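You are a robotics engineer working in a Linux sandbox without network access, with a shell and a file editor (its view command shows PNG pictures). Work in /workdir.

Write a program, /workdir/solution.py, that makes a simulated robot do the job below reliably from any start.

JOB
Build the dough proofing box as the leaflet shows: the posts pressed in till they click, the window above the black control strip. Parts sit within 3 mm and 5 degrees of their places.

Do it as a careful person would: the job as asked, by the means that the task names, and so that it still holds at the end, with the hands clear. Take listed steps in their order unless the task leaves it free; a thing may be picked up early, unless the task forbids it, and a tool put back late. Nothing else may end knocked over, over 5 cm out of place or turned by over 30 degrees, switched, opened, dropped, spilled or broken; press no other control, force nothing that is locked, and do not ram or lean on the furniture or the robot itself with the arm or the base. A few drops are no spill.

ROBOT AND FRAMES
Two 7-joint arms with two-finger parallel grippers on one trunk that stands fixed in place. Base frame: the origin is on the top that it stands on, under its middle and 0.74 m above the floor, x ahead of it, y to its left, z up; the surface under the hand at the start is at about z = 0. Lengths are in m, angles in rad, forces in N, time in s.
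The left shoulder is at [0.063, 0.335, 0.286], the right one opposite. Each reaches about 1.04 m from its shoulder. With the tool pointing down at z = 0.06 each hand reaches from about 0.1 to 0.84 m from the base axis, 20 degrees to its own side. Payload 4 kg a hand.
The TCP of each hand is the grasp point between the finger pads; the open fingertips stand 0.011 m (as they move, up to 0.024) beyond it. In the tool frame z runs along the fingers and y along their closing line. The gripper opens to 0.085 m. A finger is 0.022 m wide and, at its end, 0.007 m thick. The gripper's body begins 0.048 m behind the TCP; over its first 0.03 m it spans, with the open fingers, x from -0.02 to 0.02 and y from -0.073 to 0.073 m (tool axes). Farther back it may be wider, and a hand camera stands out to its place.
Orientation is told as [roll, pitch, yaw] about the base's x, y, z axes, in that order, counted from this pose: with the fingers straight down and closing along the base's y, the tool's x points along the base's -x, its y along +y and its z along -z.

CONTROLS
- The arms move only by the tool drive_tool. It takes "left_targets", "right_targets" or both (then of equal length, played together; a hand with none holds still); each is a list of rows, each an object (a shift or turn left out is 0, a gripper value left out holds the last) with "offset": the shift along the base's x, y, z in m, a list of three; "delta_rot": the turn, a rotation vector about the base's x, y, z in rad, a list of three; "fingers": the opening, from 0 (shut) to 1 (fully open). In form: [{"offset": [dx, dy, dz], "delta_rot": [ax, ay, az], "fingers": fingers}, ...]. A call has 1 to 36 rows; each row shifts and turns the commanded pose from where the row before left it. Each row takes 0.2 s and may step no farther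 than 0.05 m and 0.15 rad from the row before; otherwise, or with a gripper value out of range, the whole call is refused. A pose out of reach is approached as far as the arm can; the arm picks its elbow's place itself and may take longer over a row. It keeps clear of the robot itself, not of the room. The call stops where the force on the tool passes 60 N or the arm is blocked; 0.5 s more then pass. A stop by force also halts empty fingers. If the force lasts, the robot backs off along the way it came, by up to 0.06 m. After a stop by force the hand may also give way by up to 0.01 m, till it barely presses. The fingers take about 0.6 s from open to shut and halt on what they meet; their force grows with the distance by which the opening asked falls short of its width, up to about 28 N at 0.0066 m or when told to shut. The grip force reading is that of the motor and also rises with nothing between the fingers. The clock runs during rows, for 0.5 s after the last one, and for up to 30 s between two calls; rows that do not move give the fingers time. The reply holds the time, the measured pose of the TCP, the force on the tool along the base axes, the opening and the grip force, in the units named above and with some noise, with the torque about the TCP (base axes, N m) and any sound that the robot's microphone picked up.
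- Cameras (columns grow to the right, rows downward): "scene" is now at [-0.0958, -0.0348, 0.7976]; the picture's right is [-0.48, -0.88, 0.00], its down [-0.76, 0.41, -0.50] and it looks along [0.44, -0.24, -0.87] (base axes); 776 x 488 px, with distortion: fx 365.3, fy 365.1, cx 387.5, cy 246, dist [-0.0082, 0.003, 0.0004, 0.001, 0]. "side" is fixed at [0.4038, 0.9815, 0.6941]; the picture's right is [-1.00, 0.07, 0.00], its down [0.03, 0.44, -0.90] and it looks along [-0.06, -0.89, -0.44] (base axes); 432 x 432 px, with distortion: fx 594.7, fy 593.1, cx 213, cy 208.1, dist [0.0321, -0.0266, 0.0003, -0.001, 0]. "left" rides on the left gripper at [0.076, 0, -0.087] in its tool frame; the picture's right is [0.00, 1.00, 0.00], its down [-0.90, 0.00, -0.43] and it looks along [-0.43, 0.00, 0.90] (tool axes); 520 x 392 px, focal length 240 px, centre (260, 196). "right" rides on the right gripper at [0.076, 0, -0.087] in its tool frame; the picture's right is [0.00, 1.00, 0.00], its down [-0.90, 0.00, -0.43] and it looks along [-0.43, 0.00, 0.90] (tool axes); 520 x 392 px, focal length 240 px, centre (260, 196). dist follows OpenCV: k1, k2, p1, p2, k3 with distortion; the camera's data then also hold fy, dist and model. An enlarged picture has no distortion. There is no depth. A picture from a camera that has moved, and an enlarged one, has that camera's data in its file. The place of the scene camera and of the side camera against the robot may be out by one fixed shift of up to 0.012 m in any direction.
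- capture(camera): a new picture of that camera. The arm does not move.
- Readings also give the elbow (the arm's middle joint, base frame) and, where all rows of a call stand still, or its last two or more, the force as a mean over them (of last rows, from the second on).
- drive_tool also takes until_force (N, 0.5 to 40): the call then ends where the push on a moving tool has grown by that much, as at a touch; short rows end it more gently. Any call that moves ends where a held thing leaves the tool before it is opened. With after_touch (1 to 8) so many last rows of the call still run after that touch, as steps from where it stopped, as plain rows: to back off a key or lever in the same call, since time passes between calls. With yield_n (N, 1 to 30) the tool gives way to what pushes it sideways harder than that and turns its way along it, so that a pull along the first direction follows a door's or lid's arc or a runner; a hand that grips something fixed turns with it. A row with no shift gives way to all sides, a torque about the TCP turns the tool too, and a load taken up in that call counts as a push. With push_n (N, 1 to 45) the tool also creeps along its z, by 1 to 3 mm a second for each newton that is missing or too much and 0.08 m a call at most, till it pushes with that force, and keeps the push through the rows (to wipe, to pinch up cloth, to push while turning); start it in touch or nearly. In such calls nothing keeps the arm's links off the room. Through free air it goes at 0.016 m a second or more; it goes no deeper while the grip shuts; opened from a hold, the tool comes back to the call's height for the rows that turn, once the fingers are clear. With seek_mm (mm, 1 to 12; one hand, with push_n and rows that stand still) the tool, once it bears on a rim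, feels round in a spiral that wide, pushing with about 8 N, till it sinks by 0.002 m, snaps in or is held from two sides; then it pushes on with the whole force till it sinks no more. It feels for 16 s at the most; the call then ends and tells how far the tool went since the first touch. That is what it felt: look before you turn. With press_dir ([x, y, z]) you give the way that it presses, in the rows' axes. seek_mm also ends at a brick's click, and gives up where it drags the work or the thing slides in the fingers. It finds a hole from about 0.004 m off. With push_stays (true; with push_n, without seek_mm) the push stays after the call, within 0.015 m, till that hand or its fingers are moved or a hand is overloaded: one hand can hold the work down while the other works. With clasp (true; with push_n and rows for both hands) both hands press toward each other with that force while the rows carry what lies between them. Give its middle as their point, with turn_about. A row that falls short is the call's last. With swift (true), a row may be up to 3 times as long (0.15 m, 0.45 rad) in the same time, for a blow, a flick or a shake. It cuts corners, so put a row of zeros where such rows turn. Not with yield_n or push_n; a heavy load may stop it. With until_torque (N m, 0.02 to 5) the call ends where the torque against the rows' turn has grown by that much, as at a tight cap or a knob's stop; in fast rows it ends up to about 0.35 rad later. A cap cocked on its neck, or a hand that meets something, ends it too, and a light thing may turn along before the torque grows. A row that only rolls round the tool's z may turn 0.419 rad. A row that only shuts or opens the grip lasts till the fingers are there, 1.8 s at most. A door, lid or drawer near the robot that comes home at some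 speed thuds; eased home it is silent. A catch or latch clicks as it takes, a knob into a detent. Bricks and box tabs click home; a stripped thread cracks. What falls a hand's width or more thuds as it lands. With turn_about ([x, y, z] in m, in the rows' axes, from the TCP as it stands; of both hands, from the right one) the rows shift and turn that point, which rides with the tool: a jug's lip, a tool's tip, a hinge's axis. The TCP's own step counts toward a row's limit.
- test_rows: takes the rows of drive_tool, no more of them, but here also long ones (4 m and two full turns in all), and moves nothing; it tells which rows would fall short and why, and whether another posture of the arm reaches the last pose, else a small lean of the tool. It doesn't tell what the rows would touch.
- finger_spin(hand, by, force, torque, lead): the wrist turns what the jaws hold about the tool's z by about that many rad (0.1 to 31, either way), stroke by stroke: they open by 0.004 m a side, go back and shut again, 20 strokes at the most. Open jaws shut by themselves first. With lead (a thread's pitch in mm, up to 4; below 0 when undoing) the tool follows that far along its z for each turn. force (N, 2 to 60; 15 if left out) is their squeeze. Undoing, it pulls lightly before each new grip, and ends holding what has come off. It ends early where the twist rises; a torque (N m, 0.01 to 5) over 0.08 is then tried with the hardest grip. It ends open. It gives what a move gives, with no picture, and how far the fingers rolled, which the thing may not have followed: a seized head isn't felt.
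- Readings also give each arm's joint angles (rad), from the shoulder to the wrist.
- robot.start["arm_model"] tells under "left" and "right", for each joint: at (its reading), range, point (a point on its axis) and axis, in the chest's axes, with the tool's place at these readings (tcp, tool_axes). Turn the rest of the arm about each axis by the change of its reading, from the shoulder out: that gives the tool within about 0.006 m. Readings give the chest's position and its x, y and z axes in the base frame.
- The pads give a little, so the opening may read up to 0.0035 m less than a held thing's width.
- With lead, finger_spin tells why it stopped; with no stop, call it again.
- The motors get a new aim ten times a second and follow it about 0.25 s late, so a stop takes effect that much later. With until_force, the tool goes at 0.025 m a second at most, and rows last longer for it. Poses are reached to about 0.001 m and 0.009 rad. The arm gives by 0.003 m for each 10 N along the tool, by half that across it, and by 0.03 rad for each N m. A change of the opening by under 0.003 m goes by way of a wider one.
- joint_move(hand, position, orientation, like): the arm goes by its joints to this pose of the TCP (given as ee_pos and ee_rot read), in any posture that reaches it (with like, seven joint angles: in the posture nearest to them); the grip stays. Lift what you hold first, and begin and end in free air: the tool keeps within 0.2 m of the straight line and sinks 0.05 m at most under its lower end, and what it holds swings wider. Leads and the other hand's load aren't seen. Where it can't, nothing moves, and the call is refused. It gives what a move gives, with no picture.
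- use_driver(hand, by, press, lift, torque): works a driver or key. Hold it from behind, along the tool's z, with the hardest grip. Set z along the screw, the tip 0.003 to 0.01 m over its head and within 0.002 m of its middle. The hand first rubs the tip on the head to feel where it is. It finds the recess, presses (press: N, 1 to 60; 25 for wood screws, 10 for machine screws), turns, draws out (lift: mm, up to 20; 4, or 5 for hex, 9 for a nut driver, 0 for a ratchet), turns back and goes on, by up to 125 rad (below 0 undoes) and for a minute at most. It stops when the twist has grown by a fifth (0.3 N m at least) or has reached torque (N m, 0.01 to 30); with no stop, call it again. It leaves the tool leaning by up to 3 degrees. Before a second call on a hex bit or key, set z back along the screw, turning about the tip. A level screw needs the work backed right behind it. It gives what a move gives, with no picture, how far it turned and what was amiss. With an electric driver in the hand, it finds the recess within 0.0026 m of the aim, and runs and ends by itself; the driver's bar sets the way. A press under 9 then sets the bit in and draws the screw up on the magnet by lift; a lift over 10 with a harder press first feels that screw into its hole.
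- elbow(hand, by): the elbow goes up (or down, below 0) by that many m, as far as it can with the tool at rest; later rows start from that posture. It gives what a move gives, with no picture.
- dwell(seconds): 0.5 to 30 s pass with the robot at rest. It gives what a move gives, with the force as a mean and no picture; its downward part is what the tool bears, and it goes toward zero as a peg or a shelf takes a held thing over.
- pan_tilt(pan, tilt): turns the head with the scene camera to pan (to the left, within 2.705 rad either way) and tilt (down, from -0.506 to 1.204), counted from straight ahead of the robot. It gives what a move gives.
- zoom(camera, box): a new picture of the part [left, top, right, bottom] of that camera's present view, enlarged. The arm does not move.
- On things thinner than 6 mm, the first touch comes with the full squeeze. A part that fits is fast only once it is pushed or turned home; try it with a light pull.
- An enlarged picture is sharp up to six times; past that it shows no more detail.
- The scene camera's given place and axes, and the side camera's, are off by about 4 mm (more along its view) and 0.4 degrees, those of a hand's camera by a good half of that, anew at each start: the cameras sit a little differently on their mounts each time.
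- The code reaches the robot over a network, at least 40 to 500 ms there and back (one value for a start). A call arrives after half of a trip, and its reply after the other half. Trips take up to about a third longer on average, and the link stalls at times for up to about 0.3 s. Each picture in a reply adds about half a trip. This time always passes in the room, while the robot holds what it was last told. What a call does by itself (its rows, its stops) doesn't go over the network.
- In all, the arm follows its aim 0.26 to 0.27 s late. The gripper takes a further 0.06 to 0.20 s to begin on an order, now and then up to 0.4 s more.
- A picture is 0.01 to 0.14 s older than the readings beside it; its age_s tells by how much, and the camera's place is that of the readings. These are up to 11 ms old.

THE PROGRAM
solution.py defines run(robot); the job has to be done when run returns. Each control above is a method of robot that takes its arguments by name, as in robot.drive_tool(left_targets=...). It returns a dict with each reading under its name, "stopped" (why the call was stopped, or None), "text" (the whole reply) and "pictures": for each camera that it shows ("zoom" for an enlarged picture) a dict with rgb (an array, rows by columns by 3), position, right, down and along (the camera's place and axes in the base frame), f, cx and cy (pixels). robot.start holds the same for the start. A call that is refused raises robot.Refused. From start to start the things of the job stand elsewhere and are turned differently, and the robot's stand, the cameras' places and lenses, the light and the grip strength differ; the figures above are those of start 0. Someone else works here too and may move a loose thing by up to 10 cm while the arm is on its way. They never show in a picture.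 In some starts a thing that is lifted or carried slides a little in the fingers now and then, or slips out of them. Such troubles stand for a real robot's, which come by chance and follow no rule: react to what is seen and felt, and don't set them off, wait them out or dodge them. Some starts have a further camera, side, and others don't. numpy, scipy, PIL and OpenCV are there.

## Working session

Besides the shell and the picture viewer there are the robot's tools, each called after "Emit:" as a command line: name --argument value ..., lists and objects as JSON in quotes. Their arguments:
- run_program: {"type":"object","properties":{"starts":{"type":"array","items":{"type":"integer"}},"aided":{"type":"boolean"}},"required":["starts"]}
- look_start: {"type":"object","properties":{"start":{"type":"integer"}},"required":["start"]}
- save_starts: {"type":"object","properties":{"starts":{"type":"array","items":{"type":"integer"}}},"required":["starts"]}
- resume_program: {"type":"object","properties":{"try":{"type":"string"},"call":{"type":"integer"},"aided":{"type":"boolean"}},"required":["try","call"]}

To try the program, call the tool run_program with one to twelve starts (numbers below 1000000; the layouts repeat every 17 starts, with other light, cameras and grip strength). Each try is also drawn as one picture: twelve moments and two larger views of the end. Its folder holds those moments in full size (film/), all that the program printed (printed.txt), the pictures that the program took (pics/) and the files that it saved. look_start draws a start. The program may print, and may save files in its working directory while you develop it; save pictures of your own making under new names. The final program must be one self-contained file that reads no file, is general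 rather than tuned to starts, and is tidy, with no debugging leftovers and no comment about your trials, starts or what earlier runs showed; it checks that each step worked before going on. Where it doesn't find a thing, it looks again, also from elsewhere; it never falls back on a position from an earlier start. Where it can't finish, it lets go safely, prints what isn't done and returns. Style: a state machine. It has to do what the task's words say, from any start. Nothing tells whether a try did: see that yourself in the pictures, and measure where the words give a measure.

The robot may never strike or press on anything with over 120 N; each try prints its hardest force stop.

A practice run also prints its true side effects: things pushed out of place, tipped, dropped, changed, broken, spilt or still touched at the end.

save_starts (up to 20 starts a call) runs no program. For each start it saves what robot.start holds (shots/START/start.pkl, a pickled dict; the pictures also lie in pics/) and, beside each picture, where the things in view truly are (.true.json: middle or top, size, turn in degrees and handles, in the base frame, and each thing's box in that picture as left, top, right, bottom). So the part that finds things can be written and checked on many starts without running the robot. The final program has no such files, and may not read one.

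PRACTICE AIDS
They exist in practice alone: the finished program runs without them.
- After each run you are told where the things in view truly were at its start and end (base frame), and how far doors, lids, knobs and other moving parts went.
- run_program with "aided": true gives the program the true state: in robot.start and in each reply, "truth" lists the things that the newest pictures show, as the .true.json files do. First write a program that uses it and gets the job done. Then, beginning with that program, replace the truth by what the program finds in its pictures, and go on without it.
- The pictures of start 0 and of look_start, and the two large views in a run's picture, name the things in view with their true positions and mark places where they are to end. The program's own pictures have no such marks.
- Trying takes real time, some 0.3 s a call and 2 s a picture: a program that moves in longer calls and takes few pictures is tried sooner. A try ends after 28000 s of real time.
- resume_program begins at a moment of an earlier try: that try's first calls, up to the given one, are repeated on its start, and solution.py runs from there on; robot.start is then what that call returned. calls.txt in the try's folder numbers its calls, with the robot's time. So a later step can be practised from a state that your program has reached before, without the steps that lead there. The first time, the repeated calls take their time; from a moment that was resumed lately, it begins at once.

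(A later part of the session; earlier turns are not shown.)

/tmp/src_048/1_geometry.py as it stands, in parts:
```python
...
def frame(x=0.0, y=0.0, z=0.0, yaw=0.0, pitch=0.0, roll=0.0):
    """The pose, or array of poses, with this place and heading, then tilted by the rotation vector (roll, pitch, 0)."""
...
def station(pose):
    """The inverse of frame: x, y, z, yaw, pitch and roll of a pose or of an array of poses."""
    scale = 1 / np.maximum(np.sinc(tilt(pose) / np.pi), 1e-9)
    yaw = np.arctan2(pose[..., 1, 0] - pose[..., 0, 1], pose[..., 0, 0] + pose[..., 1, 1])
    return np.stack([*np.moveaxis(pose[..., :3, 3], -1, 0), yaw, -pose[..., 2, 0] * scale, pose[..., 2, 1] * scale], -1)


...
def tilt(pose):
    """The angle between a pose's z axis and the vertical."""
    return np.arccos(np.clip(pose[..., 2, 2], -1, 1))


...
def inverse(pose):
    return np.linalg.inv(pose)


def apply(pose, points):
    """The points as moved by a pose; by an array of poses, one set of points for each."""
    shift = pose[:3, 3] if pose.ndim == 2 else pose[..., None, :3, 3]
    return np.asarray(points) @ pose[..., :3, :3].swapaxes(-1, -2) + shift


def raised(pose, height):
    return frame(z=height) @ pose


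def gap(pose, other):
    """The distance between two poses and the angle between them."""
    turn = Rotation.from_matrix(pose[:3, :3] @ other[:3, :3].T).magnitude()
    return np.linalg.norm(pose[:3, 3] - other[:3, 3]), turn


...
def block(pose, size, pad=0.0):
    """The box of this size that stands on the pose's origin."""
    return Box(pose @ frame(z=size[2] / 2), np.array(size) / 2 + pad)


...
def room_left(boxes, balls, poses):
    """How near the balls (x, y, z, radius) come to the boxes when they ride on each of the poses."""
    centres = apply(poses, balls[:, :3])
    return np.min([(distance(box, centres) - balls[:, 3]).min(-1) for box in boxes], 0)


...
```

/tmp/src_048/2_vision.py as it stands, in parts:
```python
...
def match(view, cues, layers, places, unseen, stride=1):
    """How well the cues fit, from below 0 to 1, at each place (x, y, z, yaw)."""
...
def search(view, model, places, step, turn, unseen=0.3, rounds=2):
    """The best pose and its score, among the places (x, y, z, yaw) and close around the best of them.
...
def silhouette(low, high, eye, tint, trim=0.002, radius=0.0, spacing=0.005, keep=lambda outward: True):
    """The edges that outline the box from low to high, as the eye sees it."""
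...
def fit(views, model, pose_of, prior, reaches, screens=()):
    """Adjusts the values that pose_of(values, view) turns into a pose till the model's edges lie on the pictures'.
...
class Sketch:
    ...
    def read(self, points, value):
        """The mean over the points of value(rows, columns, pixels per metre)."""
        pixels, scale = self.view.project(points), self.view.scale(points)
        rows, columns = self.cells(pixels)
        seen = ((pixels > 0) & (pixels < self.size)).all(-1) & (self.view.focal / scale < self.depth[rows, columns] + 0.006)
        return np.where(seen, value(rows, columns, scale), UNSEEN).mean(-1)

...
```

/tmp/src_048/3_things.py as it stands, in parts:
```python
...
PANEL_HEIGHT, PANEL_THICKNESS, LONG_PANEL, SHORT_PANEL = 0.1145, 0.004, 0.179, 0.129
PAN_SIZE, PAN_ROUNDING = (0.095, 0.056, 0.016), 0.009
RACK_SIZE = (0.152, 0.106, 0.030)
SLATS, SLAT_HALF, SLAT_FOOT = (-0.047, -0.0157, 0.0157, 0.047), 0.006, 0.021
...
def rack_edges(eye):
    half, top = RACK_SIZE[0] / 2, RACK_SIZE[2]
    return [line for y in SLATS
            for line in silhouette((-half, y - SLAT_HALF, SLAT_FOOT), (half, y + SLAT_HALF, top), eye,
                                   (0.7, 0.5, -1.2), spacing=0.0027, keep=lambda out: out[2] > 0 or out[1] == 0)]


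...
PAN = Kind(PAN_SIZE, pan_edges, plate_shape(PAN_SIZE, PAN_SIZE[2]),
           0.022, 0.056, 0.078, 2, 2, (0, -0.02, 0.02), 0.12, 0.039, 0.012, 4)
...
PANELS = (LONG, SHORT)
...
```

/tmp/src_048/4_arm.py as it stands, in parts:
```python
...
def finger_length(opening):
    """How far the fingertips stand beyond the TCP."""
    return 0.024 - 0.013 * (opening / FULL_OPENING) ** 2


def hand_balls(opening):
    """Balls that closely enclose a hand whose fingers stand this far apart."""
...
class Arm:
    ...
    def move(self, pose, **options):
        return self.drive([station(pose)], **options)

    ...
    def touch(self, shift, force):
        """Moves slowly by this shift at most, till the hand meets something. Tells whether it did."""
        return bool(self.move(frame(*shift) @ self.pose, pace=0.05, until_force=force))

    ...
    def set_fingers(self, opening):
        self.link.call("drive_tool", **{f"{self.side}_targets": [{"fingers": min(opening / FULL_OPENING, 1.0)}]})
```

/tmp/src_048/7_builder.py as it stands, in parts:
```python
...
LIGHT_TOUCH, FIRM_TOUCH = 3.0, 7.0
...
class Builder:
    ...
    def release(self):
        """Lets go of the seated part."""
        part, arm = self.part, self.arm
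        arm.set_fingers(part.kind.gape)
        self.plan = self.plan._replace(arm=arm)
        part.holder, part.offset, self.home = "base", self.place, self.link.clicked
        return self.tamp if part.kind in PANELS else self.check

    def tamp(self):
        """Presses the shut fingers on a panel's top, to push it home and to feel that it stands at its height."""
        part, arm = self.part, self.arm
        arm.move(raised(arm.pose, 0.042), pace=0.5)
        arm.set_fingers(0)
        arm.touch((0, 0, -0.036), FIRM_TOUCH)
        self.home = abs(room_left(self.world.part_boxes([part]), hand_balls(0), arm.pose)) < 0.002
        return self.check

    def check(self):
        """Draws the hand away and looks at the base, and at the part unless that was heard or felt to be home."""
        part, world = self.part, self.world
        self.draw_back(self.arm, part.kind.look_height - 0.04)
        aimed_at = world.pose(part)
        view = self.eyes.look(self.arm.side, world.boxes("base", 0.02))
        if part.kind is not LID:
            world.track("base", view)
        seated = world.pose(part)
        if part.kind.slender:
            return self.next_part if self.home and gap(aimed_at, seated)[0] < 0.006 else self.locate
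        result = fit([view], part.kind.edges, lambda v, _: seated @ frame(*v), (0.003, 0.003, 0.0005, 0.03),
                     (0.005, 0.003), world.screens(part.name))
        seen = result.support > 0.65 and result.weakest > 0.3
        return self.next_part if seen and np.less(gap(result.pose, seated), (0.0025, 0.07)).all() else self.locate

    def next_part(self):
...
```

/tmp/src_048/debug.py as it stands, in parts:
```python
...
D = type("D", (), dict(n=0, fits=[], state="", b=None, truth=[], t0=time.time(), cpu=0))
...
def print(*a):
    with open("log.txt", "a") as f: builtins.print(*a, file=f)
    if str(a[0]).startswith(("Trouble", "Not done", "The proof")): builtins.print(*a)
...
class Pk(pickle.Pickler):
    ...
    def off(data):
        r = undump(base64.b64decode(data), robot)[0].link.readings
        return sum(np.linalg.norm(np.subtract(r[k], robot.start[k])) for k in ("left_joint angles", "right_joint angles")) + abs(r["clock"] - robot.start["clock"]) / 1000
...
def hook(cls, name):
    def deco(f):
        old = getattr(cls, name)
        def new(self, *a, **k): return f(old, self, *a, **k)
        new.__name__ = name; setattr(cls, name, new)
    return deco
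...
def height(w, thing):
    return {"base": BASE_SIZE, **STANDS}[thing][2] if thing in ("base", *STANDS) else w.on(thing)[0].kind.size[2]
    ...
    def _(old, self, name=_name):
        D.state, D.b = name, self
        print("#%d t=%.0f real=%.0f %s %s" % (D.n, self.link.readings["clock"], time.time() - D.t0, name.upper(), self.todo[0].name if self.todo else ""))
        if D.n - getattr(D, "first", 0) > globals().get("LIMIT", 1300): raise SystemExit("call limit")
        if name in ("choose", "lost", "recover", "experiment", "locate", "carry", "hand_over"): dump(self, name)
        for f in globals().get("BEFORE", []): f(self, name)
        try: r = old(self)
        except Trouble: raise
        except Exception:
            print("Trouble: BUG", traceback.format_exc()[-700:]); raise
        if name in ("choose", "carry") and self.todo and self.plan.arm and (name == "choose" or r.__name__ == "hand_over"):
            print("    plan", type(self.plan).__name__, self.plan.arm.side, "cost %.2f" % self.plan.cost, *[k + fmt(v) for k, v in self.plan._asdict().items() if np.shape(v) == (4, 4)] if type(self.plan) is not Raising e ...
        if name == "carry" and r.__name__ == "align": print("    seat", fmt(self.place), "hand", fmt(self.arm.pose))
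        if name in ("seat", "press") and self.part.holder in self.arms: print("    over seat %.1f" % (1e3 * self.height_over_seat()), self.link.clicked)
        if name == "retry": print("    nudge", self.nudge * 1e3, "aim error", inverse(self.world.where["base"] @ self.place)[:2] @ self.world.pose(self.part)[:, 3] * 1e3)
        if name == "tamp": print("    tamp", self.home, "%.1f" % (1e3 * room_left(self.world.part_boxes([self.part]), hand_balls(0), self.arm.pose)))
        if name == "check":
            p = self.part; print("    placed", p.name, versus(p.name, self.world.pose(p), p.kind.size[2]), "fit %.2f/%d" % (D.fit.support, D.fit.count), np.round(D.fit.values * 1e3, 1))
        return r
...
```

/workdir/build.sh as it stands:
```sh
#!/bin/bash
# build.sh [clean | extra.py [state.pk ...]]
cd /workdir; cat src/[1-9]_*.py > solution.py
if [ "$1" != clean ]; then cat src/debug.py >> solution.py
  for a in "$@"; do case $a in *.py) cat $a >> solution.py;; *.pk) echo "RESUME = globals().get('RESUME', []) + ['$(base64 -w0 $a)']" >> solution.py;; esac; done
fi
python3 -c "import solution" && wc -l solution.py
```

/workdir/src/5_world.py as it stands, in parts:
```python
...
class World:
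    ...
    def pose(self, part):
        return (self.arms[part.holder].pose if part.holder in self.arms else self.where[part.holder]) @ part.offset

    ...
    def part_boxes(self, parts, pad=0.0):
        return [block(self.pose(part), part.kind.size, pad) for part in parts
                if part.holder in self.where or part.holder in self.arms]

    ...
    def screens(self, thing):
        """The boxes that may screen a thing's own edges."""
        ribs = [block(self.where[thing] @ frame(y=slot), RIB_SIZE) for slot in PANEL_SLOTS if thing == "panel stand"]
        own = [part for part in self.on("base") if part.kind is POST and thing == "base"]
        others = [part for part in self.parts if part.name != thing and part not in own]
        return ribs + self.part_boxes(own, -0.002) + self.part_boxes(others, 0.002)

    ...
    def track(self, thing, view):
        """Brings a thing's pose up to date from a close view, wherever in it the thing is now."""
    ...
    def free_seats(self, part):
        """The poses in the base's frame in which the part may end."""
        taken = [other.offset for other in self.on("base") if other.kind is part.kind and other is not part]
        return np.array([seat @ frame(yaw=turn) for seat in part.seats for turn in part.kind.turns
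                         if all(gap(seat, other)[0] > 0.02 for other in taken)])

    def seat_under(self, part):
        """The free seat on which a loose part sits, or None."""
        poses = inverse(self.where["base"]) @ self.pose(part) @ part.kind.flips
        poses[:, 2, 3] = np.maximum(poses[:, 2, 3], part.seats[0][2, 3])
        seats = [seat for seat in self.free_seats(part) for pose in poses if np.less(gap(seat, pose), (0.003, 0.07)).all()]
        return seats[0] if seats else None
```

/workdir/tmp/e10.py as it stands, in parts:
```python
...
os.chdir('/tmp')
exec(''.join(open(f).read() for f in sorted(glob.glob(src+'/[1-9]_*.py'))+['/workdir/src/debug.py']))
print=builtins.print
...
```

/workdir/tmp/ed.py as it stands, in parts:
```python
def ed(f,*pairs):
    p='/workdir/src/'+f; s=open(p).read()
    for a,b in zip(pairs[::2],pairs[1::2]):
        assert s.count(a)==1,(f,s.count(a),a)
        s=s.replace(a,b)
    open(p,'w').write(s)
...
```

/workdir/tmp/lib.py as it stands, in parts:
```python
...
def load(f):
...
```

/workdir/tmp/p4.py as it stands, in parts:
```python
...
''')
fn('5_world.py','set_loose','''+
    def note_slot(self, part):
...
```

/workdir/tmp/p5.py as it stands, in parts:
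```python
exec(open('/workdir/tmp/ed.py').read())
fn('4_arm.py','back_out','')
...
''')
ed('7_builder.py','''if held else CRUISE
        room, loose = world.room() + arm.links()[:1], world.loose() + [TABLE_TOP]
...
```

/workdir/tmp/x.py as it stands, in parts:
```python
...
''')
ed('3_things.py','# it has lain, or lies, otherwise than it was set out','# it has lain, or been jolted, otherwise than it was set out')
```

```bash
cd /workdir && python3 - <<'P'
import glob,re
for name in('pan','rack','lid'):
    out=[]
    for f in sorted(glob.glob('/workdir/runs/0[345]*/log.txt')):
        part=None
        for l in open(f):
            m=re.match(r'#(\d+) t=\d+ real=\d+ (\w+) (.*)',l)
            if m: part=m.group(3)
            elif 'confirm True' in l and part==name:
                m=re.search(r'p(\S+?)[ )].*tilt (\d+) +TRUE-EST\((\S+) (\S+) (\S+) y\S+ tilt(\d+)',l)
                if m: out.append('p%s t%s/%s (%s %s %s)'%tuple(m.group(i) for i in(1,2,6,3,4,5)))
    print(name,'; '.join(out))
P
cat > tmp/q14.py <<'P'
exec(open('/workdir/tmp/lib.py').read())
import dataclasses
fs=sorted(glob.glob('/workdir/runs/0[45]*/v*_rack_align_*.pkl'))
S_=[]
for f in fs:
    d=pickle.load(open(f,'rb'))
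    if d.get('close') and any(t['name']=='slatted rack' for t in d['truth']): S_.append(f)
S_=S_[-45:]; print(len(S_))
def model(dl,dw,dz,rad=0):
    def e(eye):
        half, top = RACK_SIZE[0] / 2-dl, RACK_SIZE[2]-dz
        return [line for y in SLATS for line in silhouette((-half, y - SLAT_HALF+dw, SLAT_FOOT), (half, y + SLAT_HALF-dw, top), eye, (0.7, 0.5, -1.2), radius=rad, spacing=0.0027, keep=lambda out: out[2] > 0 or out[1] == 0)]
    return e
ss=[load(f) for f in S_]
for args in [(0,0,0),(0,0,0.001),(0.0005,0,0),(0.0005,0,0.001),(0,0,0,0.001),(0.0005,0,0.0005)]:
    E=[]
    for s in ss:
        part=s.part; hand=s.b.arms[part.holder].pose; t=[t for t in s.T if t['name']=='slatted rack'][0]
        r=fit([s.v],model(*args),lambda v,_: hand@frame(*v)@part.offset,(0.003,0.0003,0.003,0.005,0.04,0.005),(0.005,0.003,0.0015,0.0008))
        c=apply(r.pose,(0,0,0.015)); R=frame(yaw=station(hand)[3])[:3,:3]
        E.append([*((np.array(t['centre'])-c)@R*1e3),r.support])
    E=np.array(E); E=E[np.abs(E[:,:3]).max(1)<5]
    print(args,len(E),'mean',E.mean(0),'std',E.std(0),'max',np.abs(E).max(0))
P
time python3 tmp/q14.py; grep -n "def tilt" -A4 src/1_geometry.py; grep -n "def gap" -A6 src/1_geometry.py; grep -n "def station" -A6 src/1_geometry.py
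```

```text
pan p1.0 t11/13 (0.6 1.6 0.1); p0.7 t12/0 (0.3 -2.6 6.2); p0.1 t2/0 (-0.0 -0.2 -0.6); p-0.7 t2/0 (-0.3 -0.7 -0.5); p0.4 t1/0 (1.2 -0.8 0.1); p1.5 t2/0 (-0.3 0.1 -0.4); p-0.2 t1/0 (0.0 -0.4 0.1); p-6.9 t7/8 (-0.3 -0.1 0.4); p1.2 t2/0 (0.6 -0.5 -0.4); p-1.2 t3/0 (-0.5 -0.4 -0.6); p-0.2 t0/0 (-0.6 0.2 -0.7); p-2.1 t2/0 (-0.5 0.0 -1.3); p2.3 t3/0 (-0.8 -0.6 -0.8); p-0.4 t0/0 (-1.4 -1.0 0.2); p-0.3 t3/0 (0.6 -0.6 0.2); p0.1 t1/0 (-0.8 -0.6 1.2); p0.1 t1/0 (0.0 0.0 1.6); p0.5 t1/0 (0.7 0.4 -0.3); p-1.2 t2/0 (0.1 1.1 -0.7); p-1.5 t8/10 (0.2 -0.9 -0.0)
rack p-0.1 t0/0 (-0.2 1.1 0.6); p-0.0 t0/0 (0.7 -0.1 1.3); p-0.0 t0/0 (-0.5 0.4 1.0); p14.7 t15/15 (3.6 -0.1 1.1); p0.0 t0/0 (-0.8 0.6 1.0); p0.1 t0/0 (0.4 -0.1 0.7); p3.5 t4/4 (-0.3 -0.6 0.5); p-0.1 t0/0 (-1.1 0.3 1.3); p-0.0 t0/0 (-0.5 -0.3 0.8); p0.1 t0/0 (0.7 -0.1 0.8); p5.1 t5/5 (-0.2 0.9 1.3); p-0.1 t0/0 (-0.3 -0.6 0.6); p-0.0 t0/0 (0.7 -0.5 0.9); p0.1 t0/0 (-0.4 -1.1 0.7); p0.0 t0/0 (-0.2 -0.6 1.2); p-2.7 t7/8 (0.4 0.2 1.3)
lid p-0.0 t0/0 (-0.3 0.7 -0.2); p-0.1 t0/0 (0.3 -0.5 -0.4); p-0.0 t0/0 (0.9 -0.3 -0.1); p0.1 t0/0 (0.6 1.1 -0.2); p-0.0 t0/0 (0.3 -0.2 -0.3); p2.2 t2/2 (0.1 0.5 -0.3); p0.1 t0/0 (0.6 -1.0 -0.5); p0.0 t12/12 (0.2 -0.5 -0.2)
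45
(0, 0, 0) 45 mean [0.21  0.037 0.983 0.942] std [0.793 0.523 0.369 0.037] max [2.172 1.259 1.875 1.   ]
(0, 0, 0.001) 45 mean [ 0.192  0.037 -0.004  0.941] std [0.772 0.521 0.367 0.038] max [2.19  1.239 0.876 1.   ]
(0.0005, 0, 0) 45 mean [-0.243  0.038  0.995  0.941] std [0.785 0.522 0.368 0.038] max [2.488 1.235 1.868 1.   ]
(0.0005, 0, 0.001) 45 mean [-0.279  0.039  0.002  0.941] std [0.835 0.522 0.37  0.038] max [2.51  1.235 0.9   1.   ]
(0, 0, 0, 0.001) 45 mean [0.101 0.04  0.219 0.952] std [0.732 0.524 0.361 0.035] max [1.77  1.245 1.125 1.   ]
(0.0005, 0, 0.0005) 45 mean [-0.26   0.038  0.498  0.941] std [0.805 0.521 0.369 0.038] max [2.494 1.223 1.376 1.   ]
52:def tilt(pose):
53-    """The angle between a pose's z axis and the vertical."""
54-    return np.arccos(np.clip(pose[..., 2, 2], -1, 1))
55-
56-
79:def gap(pose, other):
80-    """The distance between two poses and the angle between them."""
81-    turn = Rotation.from_matrix(pose[:3, :3] @ other[:3, :3].T).magnitude()
82-    return np.linalg.norm(pose[:3, 3] - other[:3, 3]), turn
83-
84-
85-def grid(*axes):
41:def station(pose):
42-    """The inverse of frame: x, y, z, yaw, pitch and roll of a pose or of an array of poses."""
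43-    scale = 1 / np.maximum(np.sinc(tilt(pose) / np.pi), 1e-9)
44-    yaw = np.arctan2(pose[..., 1, 0] - pose[..., 0, 1], pose[..., 0, 0] + pose[..., 1, 1])
45-    return np.stack([*np.moveaxis(pose[..., :3, 3], -1, 0), yaw, -pose[..., 2, 0] * scale, pose[..., 2, 1] * scale], -1)
46-
47-
real	0m38.041s
user	0m20.567s
sys	0m1.595s
```

```bash
cd /workdir && python3 - <<'P'
exec(open('/workdir/tmp/ed.py').read())
ed('3_things.py', """            for line in silhouette((-half, y - SLAT_HALF, SLAT_FOOT), (half, y + SLAT_HALF, top), eye,
                                   (0.7, 0.5, -1.2), spacing=0.0027, keep=lambda out: out[2] > 0 or out[1] == 0)]""",
"""            for line in silhouette((-half, y - SLAT_HALF, SLAT_FOOT), (half, y + SLAT_HALF, top), eye, (0.7, 0.5, -1.2),
                                   radius=0.0012, spacing=0.0027, keep=lambda out: out[2] > 0 or out[1] == 0)]""")
ed('7_builder.py', """        seated = world.pose(part)
        if part.kind.slender:
            return self.next_part if self.home and gap(aimed_at, seated)[0] < 0.006 else self.locate
        result = fit([view], part.kind.edges, lambda v, _: seated @ frame(*v), (0.003, 0.003, 0.0005, 0.03),
                     (0.005, 0.003), world.screens(part.name))
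        seen = result.support > 0.65 and result.weakest > 0.3
        return self.next_part if seen and np.less(gap(result.pose, seated), (0.0025, 0.07)).all() else self.locate
""", """        if part.kind.slender:
            return self.next_part if self.home and gap(aimed_at, world.pose(part))[0] < 0.006 else self.locate
        return self.next_part if world.lies_home(part, view) else self.locate
""")
ed('5_world.py', """    def seat_under(self, part):""", """    def lies_home(self, part, view):
        \"\"\"Whether the view shows a flat part down in its seat: not beside it, and not perched on its rim.\"\"\"
        seat = self.pose(part)
        result = fit([view], part.kind.edges, lambda v, _: seat @ frame(*v), (0.003, 0.003, 0.005, 0.03, 0.04, 0.04),
                     (0.005, 0.003, 0.002), self.screens(part.name))
        x, y, height, turn, *lean = result.values
        misses = np.hypot(x, y), height, abs(turn), np.hypot(*lean)
        return result.support > 0.65 and result.weakest > 0.3 and np.less(misses, (0.0023, 0.0025, 0.07, 0.03)).all()

    def seat_under(self, part):""",
"""        seats = [seat for seat in self.free_seats(part) for pose in poses if np.less(gap(seat, pose), (0.003, 0.07)).all()]
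""", """        bounds = 0.003 if part.kind.slender else 0.0025, 0.07
        seats = [seat for seat in self.free_seats(part) for pose in poses if np.less(gap(seat, pose), bounds).all()]
""")
P
cat > tmp/q15.py <<'P'
exec(open('/workdir/tmp/lib.py').read())
from multiprocessing import Pool
R0=pickle.load(open('/tmp/q13.pk','rb'))
_fit=fit
def fit(*a,**k):
    global LAST; LAST=_fit(*a,**k); return LAST
def one(r):
    s=load('/workdir/runs/'+r[1]); part,w=s.part,s.w
    if part.name!='lid': w.track('base',s.v)
    ok=w.lies_home(part,s.v); L=LAST; off=part.offset; sims=[]
    rng=np.random.default_rng(len(r[1])+int(r[7]))
    if part.name!='lid':
        for axis,half in((0,part.kind.size[0]/2),(1,part.kind.size[1]/2)):
            sg=rng.choice([-1,1]); sh=np.zeros(3); sh[axis]=0.002*sg
            one_side=frame(*(sh+[0,0,0.0025]),0,*((-sg*0.0025/half,0) if axis==0 else (0,sg*0.0025/half)))
            for p in (one_side,frame(*(sh+[0,0,0.005]))):
                part.offset=off@inverse(p); sims.append(w.lies_home(part,s.v))
    return r[0],r[1],r[2],ok,L.values*1e3,L.support,L.weakest,sims
with Pool(2) as p: R=p.map(one,R0)
np.set_printoptions(precision=1)
for n in('pan','rack','lid'):
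    rs=[r for r in R if r[0]==n]; print(n,len(rs),'accepted',sum(r[3] for r in rs),'perched accepted',np.sum([r[7] for r in rs if r[3]],0))
    for r in rs:
        if not r[3] or abs(r[2][2])>0.6: print('  ',*r[1:5],'%.2f %.2f'%r[5:7])
P
time python3 tmp/q15.py
```

```text
pan 74 accepted 66 perched accepted [17  7 17  6]
   032_start82/v067_pan_check_right.pkl [ 0. -1.  0.] False [  0.9   0.1   3.6 -12.2  -8.    7.3] 0.90 0.88
   043_start1011/v065_pan_check_right.pkl [0. 0. 0.] False [-0.9 -0.1  1.5  3.6 30.7 -7.1] 0.86 0.70
   044_start103/v065_pan_check_right.pkl [ 0. -1.  0.] False [  0.7  -0.6   3.6  -1.3 -26.3  -0.2] 0.93 0.93
   045_start106/v114_pan_check_right.pkl [-2. -2.  3.] False [ 1.2 -0.2 -3.7 -2.3 66.9 -8.8] 0.90 0.88
   047_start137/v154_pan_check_right.pkl [-1. -1.  0.] False [  0.1  -0.3   3.7  -6.5 -23.    0. ] 0.90 0.88
   047_start140/v091_pan_check_right.pkl [ 0. -1.  0.] False [  2.3   0.5  -2.9   0.7 -12.   -2. ] 0.96 0.88
   049_start106/v104_pan_check_right.pkl [-1.  0.  0.] False [  2.4   0.1  -3.1  -0.6 -19.5   0.3] 0.94 0.88
   049_start157/v103_pan_check_right.pkl [0. 0. 0.] False [  2.4  -0.4  -3.4  -1.4 -10.5  -5.3] 0.93 0.91
rack 75 accepted 74 perched accepted [22  0  3  0]
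   045_start106/v138_rack_check_right.pkl [0. 1. 1.] True [-0.7  0.1  0.4 -1.  -7.6  3.4] 1.00 1.00
   050_start157/v174_rack_check_right.pkl [2. 3. 5.] False [-3.3  0.4  4.2 -5.  -5.2  1.3] 0.97 0.65
lid 55 accepted 54 perched accepted []
   043_start96/v436_lid_check_right.pkl [-1. -1.  0.] False [-2.4 -0.3  0.2  5.4  0.8 -0.1] 1.00 1.00
real	1m8.660s
user	1m0.064s
sys	0m3.695s
```

```bash
cd /workdir && grep -h "^    tamp" runs/04*/log.txt | awk '{print $3}' | sort -n | uniq -c | tr '\n' ' '; echo; python3 - <<'P'
exec(open('/workdir/tmp/ed.py').read())
ed('3_things.py', "PAN_SIZE, PAN_ROUNDING = (0.095, 0.056, 0.016), 0.009", "PAN_SIZE, PAN_ROUNDING, PAN_FLOOR = (0.095, 0.056, 0.016), 0.009, 0.0015")
ed('7_builder.py', """        return self.tamp if part.kind in PANELS else self.check
""", """        return self.tamp if part.kind in (PAN, *PANELS) else self.check
""", '''        """Presses the shut fingers on a panel's top, to push it home and to feel that it stands at its height."""
        part, arm = self.part, self.arm
        arm.move(raised(arm.pose, 0.042), pace=0.5)
        arm.set_fingers(0)
        arm.touch((0, 0, -0.036), FIRM_TOUCH)
        self.home = abs(room_left(self.world.part_boxes([part]), hand_balls(0), arm.pose)) < 0.002
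        return self.check
''', '''        """Presses the shut fingers on a panel's top or the pan's floor, to push it home and to feel its height."""
        kind, arm, pose = self.part.kind, self.arm, self.world.pose(self.part)
        body = block(pose, (*kind.size[:2], PAN_FLOOR) if kind is PAN else kind.size)
        arm.move(raised(arm.pose, 0.042), pace=0.5)
        arm.set_fingers(0)
        if kind is PAN:
            arm.move(frame(*apply(pose, (0, 0, 0.022)) - apply(arm.pose, (0, 0, -finger_length(0)))) @ arm.pose, pace=0.5)
        arm.touch((0, 0, -0.036), FIRM_TOUCH)
        self.home = abs(room_left([body], hand_balls(0), arm.pose)) < (0.0014 if kind is PAN else 0.002)
        return self.check
''', '''        """Draws the hand away and looks at the base, and at the part unless that was heard or felt to be home."""''',
'''        """Draws the hand away and looks at the base, and at a flat part too. Others were heard or felt to be home."""''',
"""        return self.next_part if world.lies_home(part, view) else self.locate
""", """        return self.next_part if (self.home or part.kind is not PAN) and world.lies_home(part, view) else self.locate
""")
ed('5_world.py', '''        """Whether the view shows a flat part down in its seat: not beside it, and not perched on its rim."""
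        seat = self.pose(part)
        result = fit([view], part.kind.edges, lambda v, _: seat @ frame(*v), (0.003, 0.003, 0.005, 0.03, 0.04, 0.04),
                     (0.005, 0.003, 0.002), self.screens(part.name))
        x, y, height, turn, *lean = result.values
        misses = np.hypot(x, y), height, abs(turn), np.hypot(*lean)
        return result.support > 0.65 and result.weakest > 0.3 and np.less(misses, (0.0023, 0.0025, 0.07, 0.03)).all()
''', '''        """Whether the view shows a flat part in its seat, and not perched on its rim. The shiny pan shows no height."""
        seat, play = self.pose(part), 0.0005 if part.kind is PAN else 0.005
        result = fit([view], part.kind.edges, lambda v, _: seat @ frame(*v), (0.003, 0.003, play, 0.03, 8 * play, 8 * play),
                     (0.005, 0.003), self.screens(part.name))
        x, y, height, turn, *lean = result.values
        misses = np.hypot(x, y), height, abs(turn), np.hypot(*lean)
        return result.support > 0.65 and result.weakest > 0.3 and np.less(misses, (0.0025, 0.0013, 0.07, 0.022)).all()
''')
s=open('src/debug.py').read()
s=s.replace('self.world.part_boxes([self.part]), hand_balls(0), self.arm.pose)))','self.world.part_boxes([self.part]) if self.part.kind is not PAN else [block(self.world.pose(self.part), (0.1, 0.06, PAN_FLOOR))], hand_balls(0), self.arm.pose)), self.part.name)')
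open('src/debug.py','w').write(s)
P
time python3 tmp/q15.py
```

```text
      1 -3.9       1 -0.5       3 -0.4       7 -0.3      20 -0.2      39 -0.1      22 -0.0      26 0.0      45 0.1      34 0.2      15 0.3       2 0.4       9 0.5       7 0.6      10 0.7       2 0.8       7 0.9       1 1.0       1 1.1       2 1.2       1 1.3       1 1.6       1 1.8       1 6.7 
pan 74 accepted 74 perched accepted [72 55 73 50]
   045_start106/v114_pan_check_right.pkl [-2. -2.  3.] True [ 2.1  0.1 -0.1  4.1  0.3  0. ] 0.81 0.52
rack 75 accepted 74 perched accepted [0 0 0 0]
   045_start106/v138_rack_check_right.pkl [0. 1. 1.] True [-0.7  0.1  0.4 -1.1 -7.3  3.1] 1.00 1.00
   050_start157/v174_rack_check_right.pkl [2. 3. 5.] False [ -3.6   0.3   4.2  -4.7 -10.1   0.2] 1.00 1.00
lid 55 accepted 55 perched accepted []
real	0m36.350s
user	0m50.012s
sys	0m2.397s
```

```bash
cd /workdir && cat > tmp/inj7.py <<'P'

LIMIT = 500
DROPS = None
@hook(Link, "call")
def _(old, self, control, **a):
    global DROPS, RNG, OFF
    if DROPS is None:
        RNG = np.random.default_rng(int(np.asarray(self.robot.start["pictures"]["scene"]["rgb"]).sum()) % 99991)
        DROPS = [[], ["pan"], ["rack"]][RNG.integers(3)]
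        OFF = {n: RNG.uniform(0.0022, 0.0042) * np.array([np.cos(t := RNG.uniform(0, 6.28)), np.sin(t)]) for n in ("pan", "rack") if n not in DROPS}
        print("PLAN", DROPS, OFF)
    b = D.b
    if control == "drive_tool" and D.state == "carry" and b.part.name in DROPS and b.arm.side + "_targets" in a:
        key = b.arm.side + "_targets"; rows = a[key]
        if len(rows) > 6:
            DROPS.remove(b.part.name); k = int(1 + RNG.uniform(0.4, 1) * (len(rows) - 2))
            print("INJECT", b.part.name, k, "of", len(rows))
            rows = [dict(r) for r in rows[:k + 4]]; rows[k]["fingers"] = min(1.0, b.part.kind.width / 0.085 + 0.35)
            old(self, control, **{key: rows + [{}] * (len(rows) < 36)})
            r = old(self, control, **{key: [{"fingers": 0.0}]}); r["stopped"] = "injected"
            return r
    return old(self, control, **a)

def _off(b, name):
    if name == "align" and b.part.name in OFF:
        b.nudge = OFF.pop(b.part.name); print("INJECT aim", b.nudge * 1e3)
    if name == "choose" and b.part.name == "post 1": b.todo.clear()
BEFORE = [_off]
P
./build.sh tmp/inj7.py
```

```text
2694 solution.py
```

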